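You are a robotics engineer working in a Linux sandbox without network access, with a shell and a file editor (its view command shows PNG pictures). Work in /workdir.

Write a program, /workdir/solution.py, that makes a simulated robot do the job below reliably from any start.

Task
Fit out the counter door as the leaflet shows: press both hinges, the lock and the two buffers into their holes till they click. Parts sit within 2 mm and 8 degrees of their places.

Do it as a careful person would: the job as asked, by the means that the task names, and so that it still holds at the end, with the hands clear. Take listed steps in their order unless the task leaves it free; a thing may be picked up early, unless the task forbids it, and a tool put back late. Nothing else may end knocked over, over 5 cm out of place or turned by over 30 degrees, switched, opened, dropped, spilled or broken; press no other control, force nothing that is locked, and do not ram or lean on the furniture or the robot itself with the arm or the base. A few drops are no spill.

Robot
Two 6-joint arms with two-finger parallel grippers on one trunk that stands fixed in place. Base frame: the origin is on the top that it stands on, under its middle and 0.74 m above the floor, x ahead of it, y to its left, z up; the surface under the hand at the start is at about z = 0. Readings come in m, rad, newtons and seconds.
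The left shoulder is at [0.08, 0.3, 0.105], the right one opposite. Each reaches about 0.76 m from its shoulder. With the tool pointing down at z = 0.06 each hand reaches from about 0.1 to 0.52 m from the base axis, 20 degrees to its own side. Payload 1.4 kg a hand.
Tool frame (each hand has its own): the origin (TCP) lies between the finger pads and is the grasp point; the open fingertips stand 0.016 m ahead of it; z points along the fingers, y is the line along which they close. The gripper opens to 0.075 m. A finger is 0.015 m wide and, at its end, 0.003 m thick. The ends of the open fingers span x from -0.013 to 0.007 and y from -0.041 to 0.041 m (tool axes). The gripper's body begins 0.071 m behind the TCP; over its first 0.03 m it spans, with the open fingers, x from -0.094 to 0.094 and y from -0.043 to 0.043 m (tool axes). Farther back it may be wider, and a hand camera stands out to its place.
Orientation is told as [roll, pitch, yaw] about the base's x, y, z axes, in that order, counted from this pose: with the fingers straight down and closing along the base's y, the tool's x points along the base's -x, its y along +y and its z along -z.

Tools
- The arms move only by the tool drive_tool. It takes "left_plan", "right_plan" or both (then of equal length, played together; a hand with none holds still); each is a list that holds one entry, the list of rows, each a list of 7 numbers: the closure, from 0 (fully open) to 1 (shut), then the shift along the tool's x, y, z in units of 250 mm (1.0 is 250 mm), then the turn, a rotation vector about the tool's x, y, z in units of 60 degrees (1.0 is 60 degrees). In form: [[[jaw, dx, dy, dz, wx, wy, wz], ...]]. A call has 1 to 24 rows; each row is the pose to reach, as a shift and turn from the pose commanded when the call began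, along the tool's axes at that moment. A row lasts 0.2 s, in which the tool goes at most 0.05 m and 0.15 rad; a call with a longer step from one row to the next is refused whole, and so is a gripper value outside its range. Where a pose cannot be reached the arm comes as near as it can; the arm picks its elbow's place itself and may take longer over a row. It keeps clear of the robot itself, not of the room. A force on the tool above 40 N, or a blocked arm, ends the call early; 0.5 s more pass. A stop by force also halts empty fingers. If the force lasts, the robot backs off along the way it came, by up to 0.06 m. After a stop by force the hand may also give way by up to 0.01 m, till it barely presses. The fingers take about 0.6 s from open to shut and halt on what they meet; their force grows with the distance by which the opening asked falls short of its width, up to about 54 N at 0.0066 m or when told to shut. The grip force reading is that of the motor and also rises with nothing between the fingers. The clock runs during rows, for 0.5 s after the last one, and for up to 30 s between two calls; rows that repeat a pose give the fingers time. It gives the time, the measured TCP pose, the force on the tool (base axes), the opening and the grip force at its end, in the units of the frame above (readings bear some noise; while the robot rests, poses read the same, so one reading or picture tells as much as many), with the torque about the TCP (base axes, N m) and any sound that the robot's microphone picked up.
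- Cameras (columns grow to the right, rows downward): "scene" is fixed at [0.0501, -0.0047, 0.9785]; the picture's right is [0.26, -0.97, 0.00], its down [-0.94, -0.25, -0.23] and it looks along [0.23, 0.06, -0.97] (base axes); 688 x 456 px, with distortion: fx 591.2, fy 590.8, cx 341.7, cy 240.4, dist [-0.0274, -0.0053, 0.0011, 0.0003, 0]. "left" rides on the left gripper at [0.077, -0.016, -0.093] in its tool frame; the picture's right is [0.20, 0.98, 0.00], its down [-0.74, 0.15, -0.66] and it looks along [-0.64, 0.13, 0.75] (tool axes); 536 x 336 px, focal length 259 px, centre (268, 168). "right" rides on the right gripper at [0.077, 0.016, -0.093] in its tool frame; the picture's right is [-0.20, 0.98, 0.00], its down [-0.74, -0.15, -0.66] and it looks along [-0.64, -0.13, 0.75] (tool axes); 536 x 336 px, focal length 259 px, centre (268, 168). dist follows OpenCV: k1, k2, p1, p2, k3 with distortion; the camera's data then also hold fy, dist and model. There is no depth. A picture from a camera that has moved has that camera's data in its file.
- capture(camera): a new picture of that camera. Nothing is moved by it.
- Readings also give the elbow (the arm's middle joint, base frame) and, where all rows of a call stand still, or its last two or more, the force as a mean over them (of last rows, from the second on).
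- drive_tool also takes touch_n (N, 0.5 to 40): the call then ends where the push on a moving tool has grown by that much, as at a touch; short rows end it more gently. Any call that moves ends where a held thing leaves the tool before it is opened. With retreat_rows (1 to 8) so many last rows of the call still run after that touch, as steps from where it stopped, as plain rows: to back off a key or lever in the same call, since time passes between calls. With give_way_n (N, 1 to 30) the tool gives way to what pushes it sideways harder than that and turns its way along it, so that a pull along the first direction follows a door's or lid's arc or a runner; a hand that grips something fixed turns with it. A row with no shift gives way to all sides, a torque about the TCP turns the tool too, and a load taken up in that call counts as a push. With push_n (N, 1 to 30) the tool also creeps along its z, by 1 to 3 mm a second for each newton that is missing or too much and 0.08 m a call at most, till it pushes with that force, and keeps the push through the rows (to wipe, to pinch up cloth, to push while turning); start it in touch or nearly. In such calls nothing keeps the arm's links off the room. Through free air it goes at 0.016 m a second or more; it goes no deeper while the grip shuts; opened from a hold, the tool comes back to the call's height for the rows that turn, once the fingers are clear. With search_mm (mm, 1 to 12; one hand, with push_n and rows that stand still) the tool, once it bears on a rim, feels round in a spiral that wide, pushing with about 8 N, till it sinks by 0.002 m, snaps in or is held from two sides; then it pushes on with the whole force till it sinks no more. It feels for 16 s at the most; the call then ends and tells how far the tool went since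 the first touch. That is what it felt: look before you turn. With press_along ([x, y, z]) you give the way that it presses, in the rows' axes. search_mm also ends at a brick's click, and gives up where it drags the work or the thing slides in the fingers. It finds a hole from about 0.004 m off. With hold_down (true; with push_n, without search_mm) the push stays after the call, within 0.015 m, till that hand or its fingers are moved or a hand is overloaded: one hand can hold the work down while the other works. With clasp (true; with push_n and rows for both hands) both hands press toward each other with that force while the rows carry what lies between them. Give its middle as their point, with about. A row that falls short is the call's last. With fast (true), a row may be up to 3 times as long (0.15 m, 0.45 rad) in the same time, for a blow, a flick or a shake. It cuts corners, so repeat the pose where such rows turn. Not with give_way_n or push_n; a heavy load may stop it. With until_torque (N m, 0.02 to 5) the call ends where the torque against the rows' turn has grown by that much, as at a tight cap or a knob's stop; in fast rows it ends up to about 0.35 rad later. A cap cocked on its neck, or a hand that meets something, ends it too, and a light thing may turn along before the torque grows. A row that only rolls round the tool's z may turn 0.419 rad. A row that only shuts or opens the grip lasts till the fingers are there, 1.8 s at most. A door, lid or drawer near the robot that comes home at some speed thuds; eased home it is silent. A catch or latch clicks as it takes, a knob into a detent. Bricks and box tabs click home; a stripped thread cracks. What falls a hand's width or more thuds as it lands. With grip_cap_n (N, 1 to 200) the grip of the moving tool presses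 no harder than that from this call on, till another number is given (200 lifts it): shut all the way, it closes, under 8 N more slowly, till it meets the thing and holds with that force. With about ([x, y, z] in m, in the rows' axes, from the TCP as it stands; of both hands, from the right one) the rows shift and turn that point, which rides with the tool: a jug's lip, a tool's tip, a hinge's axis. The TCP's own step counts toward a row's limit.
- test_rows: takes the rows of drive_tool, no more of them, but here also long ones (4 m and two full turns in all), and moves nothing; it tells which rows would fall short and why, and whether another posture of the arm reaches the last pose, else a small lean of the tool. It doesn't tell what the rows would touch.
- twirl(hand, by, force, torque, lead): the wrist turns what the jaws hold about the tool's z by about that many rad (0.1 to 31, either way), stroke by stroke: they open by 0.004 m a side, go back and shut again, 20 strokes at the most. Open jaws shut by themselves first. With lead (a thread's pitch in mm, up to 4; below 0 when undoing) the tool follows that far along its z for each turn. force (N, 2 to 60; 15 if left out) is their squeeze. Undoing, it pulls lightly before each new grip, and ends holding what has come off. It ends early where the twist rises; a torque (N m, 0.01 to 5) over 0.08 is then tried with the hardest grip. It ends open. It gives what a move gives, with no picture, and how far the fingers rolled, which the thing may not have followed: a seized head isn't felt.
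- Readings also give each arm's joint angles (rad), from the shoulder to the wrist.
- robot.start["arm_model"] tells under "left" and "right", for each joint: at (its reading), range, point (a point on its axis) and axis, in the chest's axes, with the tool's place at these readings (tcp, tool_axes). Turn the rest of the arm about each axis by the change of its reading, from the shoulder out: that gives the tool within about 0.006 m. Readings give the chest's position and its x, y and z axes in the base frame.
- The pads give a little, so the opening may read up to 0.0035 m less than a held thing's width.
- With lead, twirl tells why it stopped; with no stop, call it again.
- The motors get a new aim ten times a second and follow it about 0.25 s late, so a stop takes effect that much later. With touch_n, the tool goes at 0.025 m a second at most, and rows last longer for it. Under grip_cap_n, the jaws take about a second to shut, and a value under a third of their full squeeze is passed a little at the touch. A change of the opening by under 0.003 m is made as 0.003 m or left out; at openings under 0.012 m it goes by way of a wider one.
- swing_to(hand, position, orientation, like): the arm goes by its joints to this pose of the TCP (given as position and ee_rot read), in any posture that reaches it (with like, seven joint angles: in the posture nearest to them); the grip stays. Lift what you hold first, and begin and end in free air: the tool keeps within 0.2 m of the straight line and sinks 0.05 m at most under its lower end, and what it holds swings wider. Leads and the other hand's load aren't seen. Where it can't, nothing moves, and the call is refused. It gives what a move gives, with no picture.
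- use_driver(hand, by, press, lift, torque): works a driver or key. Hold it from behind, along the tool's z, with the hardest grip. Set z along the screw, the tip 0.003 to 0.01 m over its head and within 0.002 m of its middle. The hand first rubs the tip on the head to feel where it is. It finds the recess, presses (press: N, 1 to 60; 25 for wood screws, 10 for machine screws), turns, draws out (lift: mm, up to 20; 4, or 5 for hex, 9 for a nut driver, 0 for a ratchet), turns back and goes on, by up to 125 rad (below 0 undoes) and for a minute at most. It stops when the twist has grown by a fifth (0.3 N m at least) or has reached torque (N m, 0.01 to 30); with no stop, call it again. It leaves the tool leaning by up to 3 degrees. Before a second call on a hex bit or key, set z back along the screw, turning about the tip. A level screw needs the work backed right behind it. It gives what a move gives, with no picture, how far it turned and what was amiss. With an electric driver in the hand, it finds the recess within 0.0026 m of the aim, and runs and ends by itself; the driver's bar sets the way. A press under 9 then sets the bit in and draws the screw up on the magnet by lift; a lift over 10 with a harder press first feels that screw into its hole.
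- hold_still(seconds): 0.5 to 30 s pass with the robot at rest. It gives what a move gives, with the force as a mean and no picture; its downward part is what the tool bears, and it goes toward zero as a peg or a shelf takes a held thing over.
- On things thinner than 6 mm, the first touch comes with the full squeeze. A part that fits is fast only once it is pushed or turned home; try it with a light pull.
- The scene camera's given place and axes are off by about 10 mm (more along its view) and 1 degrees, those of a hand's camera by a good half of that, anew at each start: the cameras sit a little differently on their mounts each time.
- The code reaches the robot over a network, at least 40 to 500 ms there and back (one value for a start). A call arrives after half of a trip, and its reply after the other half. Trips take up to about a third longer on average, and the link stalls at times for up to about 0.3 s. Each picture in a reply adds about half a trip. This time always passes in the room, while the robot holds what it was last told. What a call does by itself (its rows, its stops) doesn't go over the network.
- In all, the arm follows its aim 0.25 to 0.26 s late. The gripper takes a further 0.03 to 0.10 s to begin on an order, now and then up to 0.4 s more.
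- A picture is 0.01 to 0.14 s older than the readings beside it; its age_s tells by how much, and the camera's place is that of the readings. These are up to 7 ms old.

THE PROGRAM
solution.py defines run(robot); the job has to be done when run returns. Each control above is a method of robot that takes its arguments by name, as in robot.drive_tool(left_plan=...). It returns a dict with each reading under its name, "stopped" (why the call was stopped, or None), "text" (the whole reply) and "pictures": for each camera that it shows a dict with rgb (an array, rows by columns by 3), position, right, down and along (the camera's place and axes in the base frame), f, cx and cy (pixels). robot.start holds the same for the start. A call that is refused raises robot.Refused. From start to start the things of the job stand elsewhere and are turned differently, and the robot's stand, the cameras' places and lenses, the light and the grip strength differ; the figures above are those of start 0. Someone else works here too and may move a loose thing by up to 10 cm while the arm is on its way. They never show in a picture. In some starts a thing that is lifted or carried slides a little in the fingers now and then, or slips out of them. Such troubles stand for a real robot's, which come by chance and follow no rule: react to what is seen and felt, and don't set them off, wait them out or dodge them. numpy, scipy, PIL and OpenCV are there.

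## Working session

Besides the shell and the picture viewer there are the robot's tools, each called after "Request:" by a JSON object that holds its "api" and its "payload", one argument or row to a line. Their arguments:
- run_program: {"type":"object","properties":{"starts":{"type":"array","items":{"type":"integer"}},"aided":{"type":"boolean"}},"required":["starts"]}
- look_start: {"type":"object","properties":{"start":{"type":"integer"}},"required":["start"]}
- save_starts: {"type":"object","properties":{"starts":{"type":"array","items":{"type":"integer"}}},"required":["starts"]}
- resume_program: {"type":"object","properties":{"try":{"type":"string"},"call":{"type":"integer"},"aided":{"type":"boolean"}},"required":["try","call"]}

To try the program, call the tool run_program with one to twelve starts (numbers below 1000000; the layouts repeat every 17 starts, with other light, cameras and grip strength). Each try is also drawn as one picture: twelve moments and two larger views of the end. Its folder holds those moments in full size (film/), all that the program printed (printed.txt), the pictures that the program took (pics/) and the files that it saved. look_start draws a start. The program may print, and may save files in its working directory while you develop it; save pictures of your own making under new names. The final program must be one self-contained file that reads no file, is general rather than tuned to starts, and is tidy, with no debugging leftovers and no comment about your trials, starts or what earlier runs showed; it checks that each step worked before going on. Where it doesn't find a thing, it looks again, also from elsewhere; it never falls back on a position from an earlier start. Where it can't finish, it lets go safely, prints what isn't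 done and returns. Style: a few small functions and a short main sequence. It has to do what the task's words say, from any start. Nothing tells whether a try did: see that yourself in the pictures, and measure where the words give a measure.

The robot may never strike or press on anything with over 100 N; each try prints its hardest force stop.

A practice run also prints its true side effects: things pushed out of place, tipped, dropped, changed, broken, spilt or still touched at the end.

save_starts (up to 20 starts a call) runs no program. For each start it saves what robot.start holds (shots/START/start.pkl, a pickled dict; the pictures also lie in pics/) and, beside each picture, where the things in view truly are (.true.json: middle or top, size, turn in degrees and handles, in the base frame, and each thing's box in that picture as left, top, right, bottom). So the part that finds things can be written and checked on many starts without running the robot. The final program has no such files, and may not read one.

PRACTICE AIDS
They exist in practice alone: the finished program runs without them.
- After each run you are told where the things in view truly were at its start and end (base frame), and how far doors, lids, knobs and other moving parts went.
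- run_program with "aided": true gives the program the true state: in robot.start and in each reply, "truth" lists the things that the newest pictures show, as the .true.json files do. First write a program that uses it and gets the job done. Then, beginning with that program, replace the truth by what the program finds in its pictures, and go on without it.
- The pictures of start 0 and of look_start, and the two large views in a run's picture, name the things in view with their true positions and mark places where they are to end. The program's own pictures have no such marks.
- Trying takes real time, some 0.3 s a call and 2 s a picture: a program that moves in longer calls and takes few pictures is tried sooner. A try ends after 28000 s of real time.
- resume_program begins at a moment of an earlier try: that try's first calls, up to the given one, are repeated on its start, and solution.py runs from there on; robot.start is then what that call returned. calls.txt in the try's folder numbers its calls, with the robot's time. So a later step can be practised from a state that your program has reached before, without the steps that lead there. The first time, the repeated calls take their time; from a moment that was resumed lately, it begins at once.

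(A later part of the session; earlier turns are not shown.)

View /workdir/v/m.png

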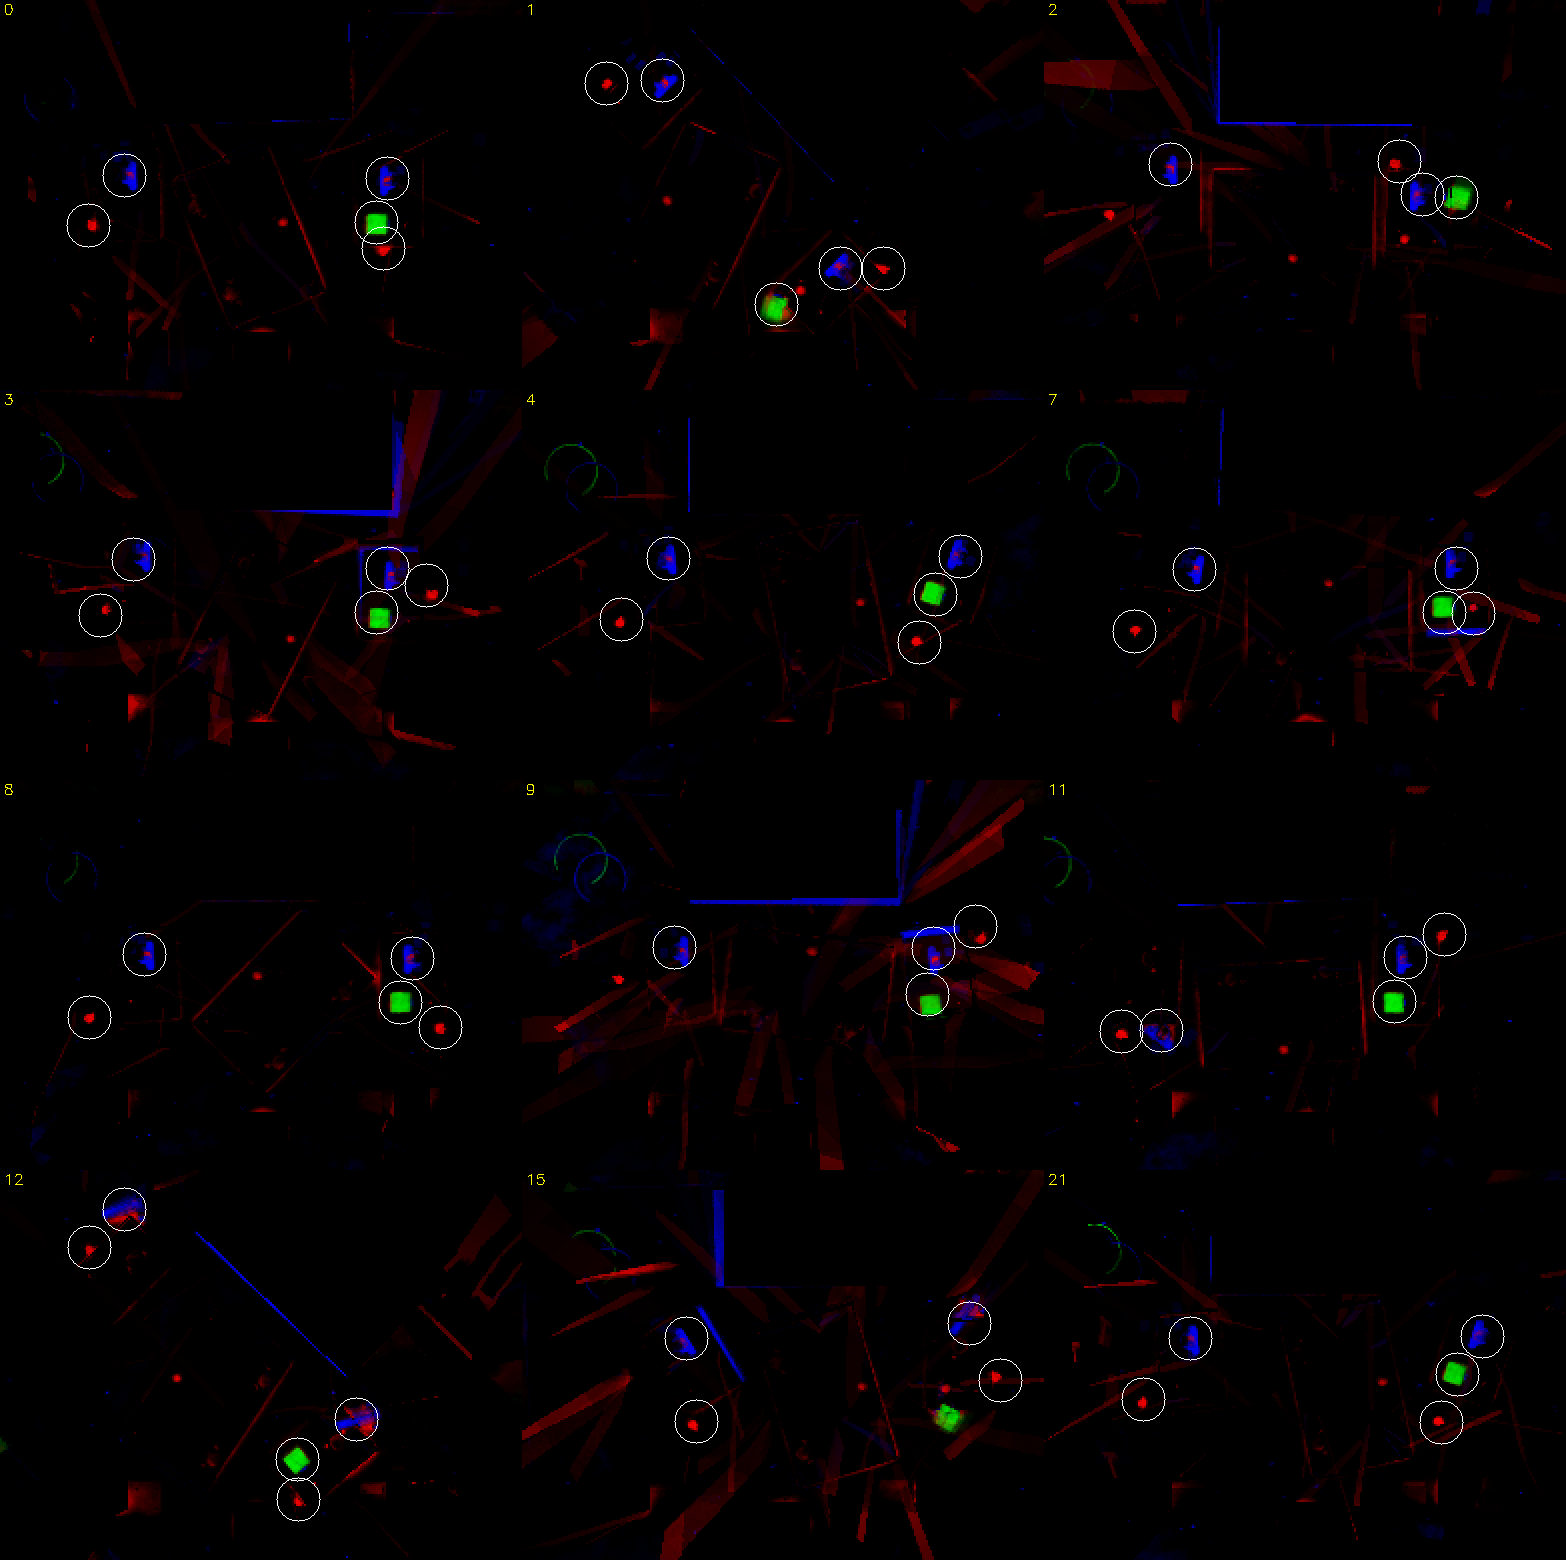

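```bash
cd /workdir; ls; ls src dev; wc -l src/*; cat dev/build.sh; cat src/10_geometry.py src/20_shapes.py
```

```text
__pycache__
dev
pics
runs
shots
solution.py
src
start0
v
dev:
base.py
build.sh
cal.pkl
cal.py
cal0.py
cal2.py
cal9.pkl
calls.py
col.py
door_geo.py
e1.py
e2.py
e3.py
e4.py
e5.py
e6.py
e7.py
e8.py
e9.py
fing.pkl
kin.py
lib.py
mont.py
pics.py
t1.py
t10.py
t11.py
t12.py
t13.py
t14.py
t15.py
t16.py
t17.py
t18.py
t19.py
t2.py
t3.py
t4.py
t5.py
t6.py
t7.py
t8.py
t9.py
truthworld.py
wrap.py

src:
10_geometry.py
20_shapes.py
30_vision.py
40_arm.py
50_bench.py
60_survey.py
62_find.py
70_plan.py
80_handle.py
  111 src/10_geometry.py
  132 src/20_shapes.py
  143 src/30_vision.py
  205 src/40_arm.py
  192 src/50_bench.py
   52 src/60_survey.py
   90 src/62_find.py
  117 src/70_plan.py
   56 src/80_handle.py
 1098 total
#!/bin/bash
# usage: build.sh [dev files...]  (none: final)
cd /workdir
for f in src/[0-9]*.py; do cat $f; echo; echo; done | sed -e :a -e '/^\n*$/{$d;N;ba' -e '}' > solution.py
for f in "$@"; do echo; echo; cat dev/$f; done >> solution.py
python -m py_compile solution.py && wc -l solution.py
"""Fit out the counter door: press in both hinges, then the lock, then the two buffers.

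The arms calibrate themselves on the door and the parts boards, find each part by fitting its
shape to the pictures, and plan a grip that suits both the part's rest and its hole.
"""
from collections import namedtuple
from functools import lru_cache
from itertools import permutations, product

import cv2
import numpy as np
from numpy.linalg import inv, norm
from scipy.optimize import least_squares
from scipy.sparse.csgraph import dijkstra
from scipy.spatial import ConvexHull
from scipy.spatial.transform import Rotation

MM, DEG = 0.001, np.pi / 180
X, Y, Z = np.eye(3)


# ---------------------------------------------------------------- poses and solids

def pose(turn=None, at=(0.0, 0.0, 0.0)):
    """A 4x4 pose, or a stack of them, from rotation matrices and places."""
    turn, at = np.eye(3) if turn is None else turn, np.asarray(at, float)
    out = np.zeros(np.broadcast_shapes(turn.shape[:-2], at.shape[:-1]) + (4, 4))
    out[..., :3, :3], out[..., :3, 3], out[..., 3, 3] = turn, at, 1
    return out


def about(axis, angle):
    """Rotation matrices about a unit axis."""
    k, a = np.cross(np.eye(3), axis), np.asarray(angle, float)[..., None, None]
    return np.eye(3) + np.sin(a) * k + (1 - np.cos(a)) * (k @ k)


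def twist(x):
    """The pose given by a rotation vector followed by a shift."""
    return pose(Rotation.from_rotvec(x[..., :3]).as_matrix(), x[..., 3:])


def untwist(T):
    return np.concatenate([Rotation.from_matrix(T[..., :3, :3]).as_rotvec(), T[..., :3, 3]], -1)


def carry(T, points):
    """Points, given in the frame T (or a stack of frames), in the frame outside it."""
    return points @ np.swapaxes(T[..., :3, :3], -1, -2) + T[..., None, :3, 3]


def unit(v):
    return v / np.maximum(norm(v, axis=-1, keepdims=True), 1e-12)


def lattice(*axes):
    return np.stack(np.meshgrid(*axes, indexing="ij"), -1).reshape(-1, len(axes)).astype(float)


def span(reach, step):
    return np.arange(-round(reach / step), round(reach / step) + 1) * step


def hull(points):
    """A convex solid as rows (normal, offset), which are negative inside it."""
    return np.unique(ConvexHull(points).equations.round(7), axis=0)


def box(low, high):
    return np.c_[np.r_[np.eye(3), -np.eye(3)], np.r_[-np.array(high, float), low]]


def placed(T, solids, grow=0.0):
    back = inv(T)
    return [solid @ back - [0, 0, 0, grow] for solid in solids]


def beam(start, end, radius):
    along = unit(end - start)
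    side = unit(np.cross(along, Z + 0.01 * X))
    frame = pose(np.c_[side, np.cross(along, side), along], start)
    return placed(frame, [box([0, 0, 0], [0, 0, norm(end - start)])], radius)[0]


def stacked(solids):
    return np.concatenate(solids).astype("f4"), np.cumsum([0] + [len(s) for s in solids[:-1]])


def distance(solids, points):
    """How far, at least, each point lies outside all the solids."""
    planes, firsts = stacked(solids)
    flat, out = points.reshape(-1, 3).astype("f4"), []
    for chunk in np.array_split(flat, len(flat) // 8000 + 1):
        heights = planes[:, :3] @ chunk.T + planes[:, 3:]
        out.append(np.min([h.max(0) for h in np.split(heights, firsts[1:])], 0))
    return np.concatenate(out).reshape(points.shape[:-1])


def crosses(solids, starts, ends):
    """Which of the segments pass through a solid."""
    if not solids or not len(starts):
        return np.zeros(len(starts), bool)
    planes, firsts = stacked(solids)
    a = starts.astype("f4") @ planes[:, :3].T + planes[:, 3]
    slope = (ends - starts).astype("f4") @ planes[:, :3].T + np.float32(1e-12)
    t = -a / slope
    enter = np.maximum.reduceat(np.where(slope < 0, t, 0), firsts, axis=1)
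    leave = np.minimum.reduceat(np.where(slope < 0, 1, t), firsts, axis=1)
    return (np.maximum(enter, 0) < np.minimum(leave, 1)).any(1)


# ---------------------------------------------------------------- shapes (drawn in mm)

def circle(r, x=0.0, y=0.0, n=24):
    angles = (np.arange(n) + 0.5) * 2 * np.pi / n
    return np.c_[x + r * np.cos(angles), y + r * np.sin(angles)]


def oblong(x0, x1, y0, y1, r=0.0):
    """A rectangle's outline, its corners rounded by r."""
    corners = np.array([[x1 - r, y1 - r], [x0 + r, y1 - r], [x0 + r, y0 + r], [x1 - r, y0 + r]])
    return np.repeat(corners, 6, 0) + circle(r) if r else corners


def level(outline, z):
    return np.c_[outline, np.full(len(outline), z)] * MM


def prism(outline, z0, z1, top=None):
    return level(outline, z0), level(outline if top is None else top, z1)


def stations(loop, pitch):
    """Evenly spaced points round a loop, with the direction and the number of the side of each."""
    sides = np.roll(loop, -1, 0) - loop
    ends = np.cumsum(norm(sides, axis=1))
    count = max(8, round(ends[-1] / pitch))
    run = (np.arange(count) + 0.5) * ends[-1] / count
    side = np.searchsorted(ends, run)
    way = unit(sides[side])
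    return loop[side] + sides[side] - (ends[side] - run)[:, None] * way, way, side


def skin_points(pieces, extra=16):
    """The pieces' main corners, and more points in the widest gaps between them."""
    chosen = np.unique(np.vstack([loop[::len(loop) // 4] for piece in pieces for loop in piece]), axis=0)
    dense = np.vstack([stations(loop, 3 * MM)[0] for low, high in pieces for loop in np.linspace(low, high, 7)])
    for _ in range(extra):
        chosen = np.vstack([chosen, dense[norm(dense[:, None] - chosen, axis=2).min(1).argmax()]])
    return chosen


class Shape:
    """Convex pieces and flat marks on them, with samples of the edges that a camera sees.

    A tone says whether the thing or the mark is lighter (1) or darker (-1) than what is round it.
    """

    def __init__(self, pieces, marks=(), tone=0, pitch=2.5, edges=True):
        self.solids = [hull(np.vstack(piece)) for piece in pieces]
        self.cores = placed(np.eye(4), self.solids, -0.25 * MM)
        self.boxes = [box(np.vstack(piece).min(0), np.vstack(piece).max(0)) for piece in pieces]
        self.corners = np.vstack([np.vstack(piece) for piece in pieces])
        self.centre = (self.corners.min(0) + self.corners.max(0)) / 2
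        self.skin = skin_points(pieces)
        self.tone, self.rows = tone, []
        for low, high in pieces if edges else ():
            self.add_piece(low, high, pitch * MM)
        for loop, mark_tone in marks:
            at, way, _ = stations(loop, min(pitch * MM, np.ptp(loop, axis=0).max() / 4))
            up = unit(np.cross(loop, np.roll(loop, -1, 0)).sum(0))
            self.add(at + 0.05 * MM * up, way, up, up, np.cross(way, up), mark_tone, False)
        rows = np.vstack(self.rows or [np.zeros((1, 17))])
        rows = rows[distance(self.solids, rows[:, :3] + 0.2 * MM * rows[:, 9:12]) > 0.1 * MM]
        self.at, self.way, self.face_a, self.face_b, self.out = np.split(rows[:, :15], 5, 1)
        self.tones, self.outline_only = rows[:, 15], rows[:, 16] > 0

    def add(self, at, way, face_a, face_b, out, tone, outline_only):
        columns = [np.broadcast_to(v, at.shape) for v in (at, way, face_a, face_b, out)]
        self.rows.append(np.hstack(columns + [np.tile([tone, outline_only], (len(at), 1))]))

    def add_piece(self, low, high, pitch):
        faces = unit(np.cross(np.roll(low, -1, 0) - low, high - low))
        for loop, lid in ((low, -Z), (high, Z)):
            at, way, side = stations(loop, pitch)
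            self.add(at, way, lid, faces[side], lid + faces[side], self.tone, self.tone != 0)
        for a, b, face, before in zip(low, high, faces, np.roll(faces, 1, 0)):
            count = int(norm(b - a) / pitch + 0.3)
            at = a + (b - a) * (np.arange(count)[:, None] + 0.5) / max(count, 1)
            self.add(at, unit(b - a), face, before, face + before, self.tone, self.tone != 0 or len(low) > 8)

    def visible(self, eye):
        """The numbers of the edge samples that show from a point in the shape's own frame."""
        sight = eye - self.at
        a, b = (sight * self.face_a).sum(1) > 0, (sight * self.face_b).sum(1) > 0
        shown = np.flatnonzero(np.where(self.outline_only, a ^ b, a | b))
        at = self.at[shown]
        if self.tone:
            beyond = at + 0.5 * MM * unit(self.out[shown])
            return shown[~crosses(self.solids, 2 * beyond - eye, eye)]
        return shown[~crosses(self.cores, at, eye)]


def slab(outline, thickness, holes=()):
    marks = [(level(outline, 0), 1)] + [(level(circle(r, x, y), 0), -1) for x, y, r in holes]
    (x0, y0), (x1, y1) = outline.min(0), outline.max(0)
    return Shape([prism(oblong(x0, x1, y0, y1), -thickness, 0)], marks, pitch=5, edges=False)


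def finger_pieces(side, profile):
    """A finger from rows (z, rear x, front x, inner y, outer y), as it stands when shut."""
    loops = [level(oblong(x0, x1, *np.sort([side * y0, side * y1])), z)
             for z, x0, x1, y0, y1 in profile]
    return list(zip(loops, loops[1:]))


SLAB_TOP = 18 * MM
CUPS, LOCK_HOLE, BUFFER_HOLES = [(-95, 78), (95, 78)], (0, -74), [(-138, -82), (138, -82)]
DOOR = slab(oblong(-160, 160, -100, 100), 18,
            [(x, y, 17.6) for x, y in CUPS] + [(x + s, y - 9.5, 4.1) for x, y in CUPS for s in (-22.5, 22.5)]
            + [(*LOCK_HOLE, 9.6), (-13.5, -60.5, 2.7), (13.5, -60.5, 2.7)] + [(x, y, 3.1) for x, y in BUFFER_HOLES])
BOARD = slab(oblong(-62.5, 62.5, -90, 90, 6), 18)
LEAFLET = slab(oblong(-210, 210, 0, 306), 3)
LEAFLET_LEAN = pose(about(X, 60 * DEG))

# A part's origin is the point that comes to lie in the middle of its hole's mouth; z is up.
HINGE = Shape(
    [prism(oblong(-31.3, 31.3, -18.6, -0.4, 9), 0, 1.2), prism(circle(18.6), 0, 1.2), prism(circle(17.4), -12, 0),
     prism(circle(3.9, -22.5, -9.5, 12), -10, 0), prism(circle(3.9, 22.5, -9.5, 12), -10, 0),
     prism(oblong(-7.7, 7.7, 1.5, 16.1), 1.2, 67.2)],
    [(level(oblong(-10.4, 10.4, -13, 13), 1.2), -1)]
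    + [(level(circle(3.7, x, -9.5), 1.2), -1) for x in (-22.5, 22.5)]
    + [(level(circle(3.1, 0, z), -1.5) @ about(X, -90 * DEG), -1) for z in (31.7, 49.7)])
LOCK = Shape(
    [prism(oblong(-19.7, 19.7, -19.7, 19.7), 0, 13), prism(oblong(-8.5, 8.5, -24.3, -19.7), 3.9, 9.5),
     prism(circle(9.3), -16, 0), prism(circle(2.4, -13.5, 13.5, 12), -13, 0), prism(circle(2.4, 13.5, 13.5, 12), -13, 0)],
    [(level(circle(2.8, x, 13.6), 13), -1) for x in (-13.6, 13.6)], pitch=2)
BUFFER = Shape([prism(circle(7.9), 0, 9.1), prism(circle(7.9), 9.1, 11.3, circle(6.1)), prism(circle(2.8, n=12), -8.7, 0)],
               tone=-1, pitch=1.3)

FINGER = [(-71, -94, 7, 4, 27), (-55, -94, 6.6, 3.1, 24), (-29.5, -62, 6.6, 1.8, 13.8),
          (-14.6, -43.5, 6.5, 0.9, 7.6), (-2.1, -28, 6.3, 0.2, 5.5), (14.3, -7.5, 6.3, 0, 2.8)]
FINGERS = {side: Shape(finger_pieces(side, FINGER), edges=False) for side in (-1, 1)}
```

```bash
cd /workdir; cat src/30_vision.py src/40_arm.py
```

```text
# ---------------------------------------------------------------- fitting shapes to pictures

Edges = namedtuple("Edges", "at pixel normal tone")
Matches = namedtuple("Matches", "at pixel normal weight")
BINS = 16


class View:
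    """A picture, the pose of its camera, and the solids that stood in the way of it."""

    def __init__(self, picture, camera, blockers):
        self.rgb, self.camera, self.blockers = picture["rgb"], camera, blockers
        self.focal = np.array([picture["f"], picture.get("fy", picture["f"])])
        self.middle = np.array([picture["cx"], picture["cy"]]) - 0.5
        if "dist" in picture:
            lens = np.c_[np.r_[np.diag(self.focal), [[0, 0]]], np.r_[self.middle, 1]]
            self.rgb = cv2.undistort(self.rgb, lens, np.array(picture["dist"], float))
        self.size = np.array(self.rgb.shape[1::-1])

    @property
    def eye(self):
        return self.camera[:3, 3]

    def project(self, points, camera=None):
        camera = self.camera if camera is None else camera
        local = (points - camera[:3, 3]) @ camera[:3, :3]
        return local[..., :2] / np.maximum(local[..., 2:], 1e-3) * self.focal + self.middle

    def inside(self, pixels, border=0):
        return ((pixels >= border) & (pixels <= self.size - 1 - border)).all(-1)

    def sees(self, points, blockers=(), border=4):
        return self.inside(self.project(points), border) & ~crosses(self.blockers + list(blockers), points, self.eye)

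    def edges(self, shape, T, blockers=()):
        """The shape's visible edge samples, as they would lie in the picture."""
        shown = shape.visible(carry(inv(T), self.eye)[0])
        shown = shown[self.sees(carry(T, shape.at[shown]), blockers)]
        at = shape.at[shown]
        pixel, ahead, outside = (self.project(carry(T, at + 1e-4 * v))
                                 for v in (0, shape.way[shown], shape.out[shown]))
        normal = unit(ahead - pixel)[:, ::-1] * [1, -1]
        normal *= np.where(((outside - pixel) * normal).sum(1) < 0, -1, 1)[:, None]
        return Edges(at, pixel, normal, shape.tones[shown])

    @lru_cache(maxsize=16)
    def edge_maps(self, spread):
        """Per direction, how much each pixel is like an edge: first those that get darker, then any."""
        if spread:
            disc = cv2.getStructuringElement(cv2.MORPH_ELLIPSE, (2 * spread + 1,) * 2)
            return np.array([cv2.dilate(layer, disc) for layer in self.edge_maps(0)])
        image = cv2.GaussianBlur(self.rgb.astype("f4"), (0, 0), 0.8)
        scale = 8 * (cv2.GaussianBlur(image.mean(2), (0, 0), 1.5)[..., None] + 25)
        gx, gy = cv2.Sobel(image, -1, 1, 0) / scale, cv2.Sobel(image, -1, 0, 1) / scale
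        xx, xy, yy, dx, dy = (g @ np.full(3, 1 / 3, "f4") for g in (gx * gx, gx * gy, gy * gy, gx, gy))
        darker, lighter, either = [], [], []
        for c, s in zip(*(f(np.arange(BINS // 2, dtype="f4") * 2 * np.pi / BINS) for f in (np.cos, np.sin))):
            power = np.maximum(c * c * xx + 2 * c * s * xy + s * s * yy, 0)
            like = (255 * power / (power + 0.04 ** 2) * (power / (xx + yy + 1e-9)) ** 3).astype("u1")
            falls = c * dx + s * dy < 0
            darker.append(like * falls), lighter.append(like * ~falls), either.append(like)
        return np.array(darker + lighter + either)

    def likeness(self, edges, shifts, spread):
        """The summed edge likeness of the samples, for each of some shifts in pixels."""
        turn = np.arctan2(edges.normal[:, 1], edges.normal[:, 0]) + np.pi * (edges.tone < 0)
        way = np.rint(turn * BINS / (2 * np.pi)).astype(int) % BINS
        layer = np.where(edges.tone == 0, BINS + way % (BINS // 2), way)
        (width, height), maps = self.size, self.edge_maps(spread)
        index = layer * width * height + np.rint(edges.pixel).astype(int) @ [1, width]
        moved = index + (np.rint(shifts).astype(int) @ [1, width])[:, None]
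        return maps.take(moved, mode="clip").sum(1) / 255

    def match(self, edges, reach):
        """For each edge sample, the likeliest edge of the picture along its normal."""
        steps = span(reach + 1, 0.5)
        grid = (edges.pixel[:, None] + edges.normal[:, None] * steps[:, None]).astype("f4")
        along = edges.normal[:, None, ::-1].astype("f4") * np.float32([0.7, -0.7])
        image = self.rgb.astype("f4")
        line = sum(cv2.remap(image, grid + k * along, None, cv2.INTER_CUBIC, borderMode=cv2.BORDER_REPLICATE)
                   for k in (-1, 0, 1)) / 3
        change, tone = line[:, 2:] - line[:, :-2], edges.tone[:, None]
        slope = np.where(tone == 0, norm(change, axis=2) / 3 ** 0.5, -tone * change.mean(2))
        before, here, after = slope[:, :-2], slope[:, 1:-1], slope[:, 2:]
        contrast = np.maximum(here, 0) / (line[:, 2:-2].mean(2) + 25)
        strength = contrast ** 2 / (contrast ** 2 + 0.08 ** 2) * (here >= before) * (here > after)
        pick = np.arange(len(grid)), (strength * np.exp(-(steps[2:-2] / reach) ** 2)).argmax(1)
        peak = np.clip(0.25 * (after - before) / np.maximum(2 * here - before - after, 1e-6), -0.25, 0.25)
        offset = steps[2:-2][pick[1]] + peak[pick]
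        return Matches(edges.at, edges.pixel + edges.normal * offset[:, None], edges.normal, strength[pick])

    def misses(self, matches, T, camera=None):
        return ((self.project(carry(T, matches.at), camera) - matches.pixel) * matches.normal).sum(1)


def agreement(views, shape, T, blockers=()):
    """How well, from 0 to 1, the pictures show the shape at this pose, and on how many samples."""
    total = count = 0
    for view in views:
        edges = view.edges(shape, T, blockers)
        total, count = total + view.likeness(edges, np.zeros((1, 2)), 1)[0], count + len(edges.at)
    return total / (count + 12), count


def sweep(views, shape, poses, shifts, blockers=(), spread=1, keep=4):
    """Try each pose at each shift and give the few that match the pictures best."""
    found = []
    for T in poses:
        total, count, centre = np.zeros(len(shifts)), 12, carry(T, shape.centre)
        for view in views:
            edges = view.edges(shape, T, blockers)
            total += view.likeness(edges, view.project(centre + shifts) - view.project(centre), spread)
            count += len(edges.at)
        found.append((total.max() / count, pose(at=shifts[total.argmax()]) @ T))
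    return [T for _, T in sorted(found, key=lambda f: -f[0])[:keep]]


def pull(view, matches, T, frame, reach):
    """Weighted linear equations for the twist of T, in a frame's axes, that puts its edges on their matches."""
    miss = view.misses(matches, T)
    slope = np.stack([view.misses(matches, pose(at=1e-5 * axis) @ T) - miss for axis in frame[:3, :3].T], 1) / 1e-5
    weight = np.sqrt(matches.weight) / (1 + (3 * miss / reach) ** 2) / reach
    return np.c_[np.cross(carry(inv(frame) @ T, matches.at), slope), slope, miss] * weight[:, None]


def refine(views, shape, T, doubt, blockers=(), frame=None, reaches=(3, 2, 1.5, 1.5), expected=None):
    """Pull a pose onto the pictures' edges; doubt is its spread (turn, shift) in a frame's axes."""
    frame = pose(at=carry(T, shape.centre)[0]) if frame is None else frame
    expected = T if expected is None else expected
    for reach in reaches:
        seen = [(view, view.edges(shape, T, blockers)) for view in views]
        seen = [(view, view.match(edges, reach)) for view, edges in seen if len(edges.at)]
        for _ in range(3):
            prior = np.c_[np.eye(6), untwist(inv(frame) @ T @ inv(expected) @ frame)] / doubt[:, None]
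            rows = np.vstack([prior] + [pull(view, matches, T, frame, reach) for view, matches in seen])
            T = frame @ twist(np.linalg.lstsq(rows[:, :6], -rows[:, 6], rcond=None)[0]) @ inv(frame) @ T
    return T


def spread_of(turn, shift):
    return np.r_[np.broadcast_to(turn, 3) * DEG, np.broadcast_to(shift, 3) * MM]


# ---------------------------------------------------------------- one arm

UPPER, FORE, WRIST, BEND = 0.264, 0.2522, 0.074, 0.2402
WRIST_IN_TOOL = np.array([-0.044, 0.0, -0.166])
LOW = np.array([-2.4, -1.53, 0.035, -1.535, -1.535, -2.059])
HIGH = np.array([2.4, 2.05, 3.05, 1.535, 1.535, 2.059])
DOWN = np.diag([-1.0, 1.0, -1.0])
OPEN = 75 * MM
DROOP = np.array([0, 0.2, 0.1, 0.12, 0, 0]) * DEG
PALM = box([-0.094, -0.05, -0.101], [0.02, 0.05, -0.068])
LINK_MIX = np.array([[0, 1 - k, k, 0] for k in (0, 0.25, 0.5, 0.75, 1)] + [[0, 0, 0.5, 0.5], [0, 0, 0, 1]])
HAND_BALLS = MM * np.array(
    [[-44, 0, z, 36] for z in (-105, -135)] + [[x, y, -85, 18] for x in (-80, -44, -8) for y in (-35, 0, 35)]
    + [[x, 0, -108, 14] for x in (10, 35, 60)] + [[85, y, -109, 16] for y in (-24, 0, 24)])


def leans(q):
    """How far the upper arm, the forearm and the wrist lean from the upright."""
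    return np.cumsum(q[..., 1:4], -1) - [0, BEND, 0]


def skeleton(q):
    """The places of the shoulder, elbow and wrist joints and the tool's pose, seen from the arm's foot."""
    yaw, lean = about(Z, q[..., 0]), leans(q)
    links = np.stack([np.sin(lean), 0 * lean, np.cos(lean)], -1) * [[UPPER], [FORE], [WRIST]]
    joints = (np.cumsum(np.insert(links, 0, 0, -2), -2) + 0.02 * X) @ np.swapaxes(yaw, -1, -2)
    turn = yaw @ about(Y, lean[..., 2]) @ about(X, q[..., 4]) @ about(Z, q[..., 5])
    return joints, pose(turn, joints[..., 3, :] - turn @ WRIST_IN_TOOL)


def angles_for(T):
    """The joint angles for a tool pose seen from the arm's foot; nan where there are none."""
    x, y, z = np.moveaxis(T[..., :3, 3] + T[..., :3, :3] @ WRIST_IN_TOOL, -1, 0)
    yaw = np.arctan2(y, x)
    turn = about(Z, -yaw) @ T[..., :3, :3]
    lean = np.arctan2(turn[..., 0, 2], turn[..., 2, 2]) % (2 * np.pi)
    out, up = np.hypot(x, y) - 0.02 - WRIST * np.sin(lean), z - WRIST * np.cos(lean)
    with np.errstate(invalid="ignore"):
        bend = np.arccos((out ** 2 + up ** 2 - UPPER ** 2 - FORE ** 2) / (2 * UPPER * FORE))
    shoulder = np.arctan2(out, up) - np.arctan2(FORE * np.sin(bend), UPPER + FORE * np.cos(bend))
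    return np.stack([yaw, shoulder, bend + BEND, lean - shoulder - bend - BEND,
                     -np.arcsin(np.clip(turn[..., 1, 2], -1, 1)), np.arctan2(turn[..., 1, 0], turn[..., 1, 1])], -1)


def slack(q):
    """How far the joints are from their limits, and the wrist from standing over the foot."""
    outward = np.sin(leans(q)) @ [UPPER, FORE, WRIST] - 0.015
    return np.nan_to_num(np.minimum(np.minimum(q - LOW, HIGH - q).min(-1), 3 * outward), nan=-1)


def gravity(q):
    """Roughly the torque, in N m, that the arm's weight puts on each joint."""
    return (np.sin(leans(q)) * [9.0, 5.4, 1.7]) @ np.c_[np.zeros(3), np.tri(3), np.zeros((3, 2))]


def friction(q):
    """How far each joint's aim has to lead before the joint moves."""
    return ([0.5, 0.2, 0.25, 0.8, 1.05, 0.85] + np.abs(gravity(q)) * [0, 0.11, 0.12, 0.3, 0, 0]) * DEG


def finger_poses(tool, opening):
    return [(FINGERS[side], tool @ pose(at=np.multiply.outer(opening, side / 2 * Y))) for side in (-1, 1)]


def camera_pose(picture):
    axes = np.c_[picture["right"], picture["down"], picture["along"]]
    return pose(Rotation.from_matrix(axes).as_matrix(), picture["position"])


class Arm:
    """An arm's joints as read (q) and as commanded (aim), and the errors found in its model."""

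    def __init__(self, robot, hand):
        self.robot, self.hand, self.side = robot, hand, 1 if hand == "left" else -1
        self.plain_foot = pose(at=[0.06, 0.3 * self.side, 0.105])
        self.clicks = 0
        self.read(robot.start)
        self.plain_mount = inv(self.plain(self.q)) @ camera_pose(robot.start["pictures"][hand])
        self.aim, self.opening, self.load = self.q, OPEN, None
        self.set_errors(np.zeros(25))

    def set_errors(self, errors):
        """Errors count in units of their usual spread: joint zeros, backlash, flex, foot, camera mount."""
        self.errors, self.zeros = errors, 2.5 * DEG * errors[:6]
        self.backlash = ([0.17, 0.2, 0.1, 0.1, 0.1, 0.1] + 0.07 * errors[6:12]) * DEG
        self.flex = (0.08 + 0.05 * errors[12]) * DEG
        self.foot = self.plain_foot @ twist(spread_of(1, [2, 4, 5]) * errors[13:19])
        self.mount = self.plain_mount @ twist(spread_of(0.6, [4, 4, 7]) * errors[19:])

    def offsets(self, q, lead=0.0):
        """How far the links truly are from the motors' angles."""
        weight = gravity(q)
        return self.zeros + self.flex * weight + self.backlash * np.tanh(5 * weight - 2 * lead / friction(q))

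    def read(self, reply):
        turn = Rotation.from_euler("xyz", reply[self.hand + "_ee_rot"]).as_matrix() @ DOWN
        self.q = angles_for(inv(self.plain_foot) @ pose(turn, reply[self.hand + "_position"]))
        self.width, self.reply = reply[self.hand + "_width"], reply
        self.clicks += any(sound in str(reply.get("heard")) for sound in ("snap", "click"))

    @property
    def gap(self):
        return max(self.opening, self.width) if self.load else self.opening

    def plain(self, q):
        return self.plain_foot @ skeleton(q)[1]

    def tool(self, q=None, aim=None):
        """The tool's true pose, now or at other readings."""
        q, aim = (self.q, self.aim) if q is None else (q, aim)
        return self.foot @ skeleton(q + self.offsets(q, aim - q))[1]

    def solve(self, T):
        links = angles_for(inv(self.foot) @ T)
        return links - self.offsets(links - self.offsets(links))

    def balls(self, q, opening, laden):
        """Centres and radii of balls that stand for the arm, its fingers and what they hold."""
        joints, tool = skeleton(q + self.offsets(q))
        tool = self.foot @ tool
        large = [carry(self.foot, LINK_MIX @ joints), carry(tool, HAND_BALLS[:, :3])]
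        small = [carry(T, finger.skin) for finger, T in finger_poses(tool, opening)]
        small += [carry(tool @ self.load.in_hand, self.load.shape.skin)] if self.load and laden else []
        radii = np.r_[np.full(len(LINK_MIX), 0.042), HAND_BALLS[:, 3], np.zeros(sum(s.shape[-2] for s in small))]
        return np.concatenate(large + small, -2), radii

    def link_solids(self):
        joints, tool = carry(self.foot, skeleton(self.q + self.zeros)[0]), self.tool()
        chain = np.vstack([joints[0] - 0.08 * Z, joints, carry(tool, HAND_BALLS[0, :3])])
        return [beam(a, b, 0.04) for a, b in zip(chain, chain[1:])] + placed(tool, [PALM])

    def finger_solids(self, grow):
        return [s for finger, T in finger_poses(self.tool(), self.width) for s in placed(T, finger.solids, grow)]

    def solids(self):
        stalk = beam(*carry(self.tool(), np.array([[0, 0, -0.105], [0.085, 0, -0.102]])), 0.025)
        return self.link_solids() + self.finger_solids(5 * MM) + [stalk]

    def sync(self):
        """Make the commanded pose known again, by commanding the present one outright."""
        self.aim = np.clip(self.q, LOW + 0.01, HIGH - 0.01)
        T = self.plain(self.aim)
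        angles = Rotation.from_matrix(T[:3, :3] @ DOWN).as_euler("xyz")
        self.read(self.robot.swing_to(hand=self.hand, position=T[:3, 3].tolist(), orientation=angles.tolist(),
                                      like=list(self.reply[self.hand + "_joint angles"])))

    def play(self, aims, **options):
        """Drive through joint aims, a row for each; gives the reason if the call was stopped."""
        for first in range(0, len(aims), 24):
            chunk = np.clip(aims[first:first + 24], LOW, HIGH)
            moves = untwist(inv(self.plain(self.aim)) @ self.plain(chunk))
            rows = [[1 - self.opening / OPEN, *(m[3:] / 0.25).tolist(), *(m[:3] / (60 * DEG)).tolist()] for m in moves]
            self.read(self.robot.drive_tool(**{self.hand + "_plan": [rows]}, **options))
            self.aim = chunk[-1]
            stopped = self.reply["stopped"] or ("out of reach" in self.reply["text"] and "out of reach")
            if stopped or "push_n" in options:
                self.sync()
                return stopped
        return None

    def paced(self, corners, stride):
        """Joint aims from the present one through some corners, in steps that a row allows."""
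        aims = [self.aim]
        for corner in corners:
            fine = self.plain(np.linspace(aims[-1], corner, 13))
            steps = untwist(inv(fine[:-1]) @ fine[1:])
            rows = 12 * max(norm(steps[:, :3], axis=1).max() / 0.14, norm(steps[:, 3:], axis=1).max() / stride)
            aims += list(np.linspace(aims[-1], corner, int(rows) + 2)[1:])
        return aims[1:]

    def follow(self, corners, stride=0.045, rest=3, **options):
        """Go through joint poses, each aim leading its joint by the friction that holds it back."""
        aims, stuck, lead = [], self.q, self.aim - self.q
        for q in corners:
            moves = np.abs(q - stuck) > 0.12 * DEG
            lead = np.where(moves, np.sign(q - stuck) * friction(q) - DROOP, lead)
            stuck = np.where(moves, q, stuck)
            aims.append(stuck + lead)
        aims = self.paced(aims, stride)
        before = ([self.aim] + aims)[-2]
        aims[-1:] = [before + share * (aims[-1] - before) for share in [0.55, 0.85] + [1] * rest]
        return self.play(aims, **options)

    def slide(self, T, step=0.008, **options):
        """Move the tool straight to a pose."""
        start = self.tool()
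        move = untwist(inv(start) @ T)
        count = int(max(norm(move[3:]) / step, norm(move[:3]) / 0.06)) + 1
        path = self.solve(start @ twist(np.linspace(move / count, move, count)))
        return self.follow(path[slack(path) > -0.03], **options) if (slack(path) > -0.03).any() else "out of reach"

    def settle(self, T, within=MM, tries=3):
        """Bring the tool exactly to a pose, shaking the joints free of their friction ever more gently."""
        q, bias = self.solve(T), -DROOP
        shakes = np.repeat(np.linspace(1.4, 0.45, 10) * (-1) ** np.arange(10), 2)[:, None] * [1, 1, -1, 1, -1, 1]
        for _ in range(tries):
            miss = self.tool()[:3, 3] - T[:3, 3]
            if norm(miss * [1, 1, 0.7]) < within and np.abs(self.q - q).max() < 0.5 * DEG:
                break
            self.play(self.paced([q + bias], 0.045)[:-1] + list(q + bias + shakes * friction(q)) + [q + bias] * 2)
            bias = np.clip(bias + 0.4 * (q - self.q), -0.6 * DEG, 0.6 * DEG)

    def set_jaws(self, opening, **options):
        self.opening = float(np.clip(opening, 0, OPEN))
        return self.play([self.aim] * 2, **options)
```

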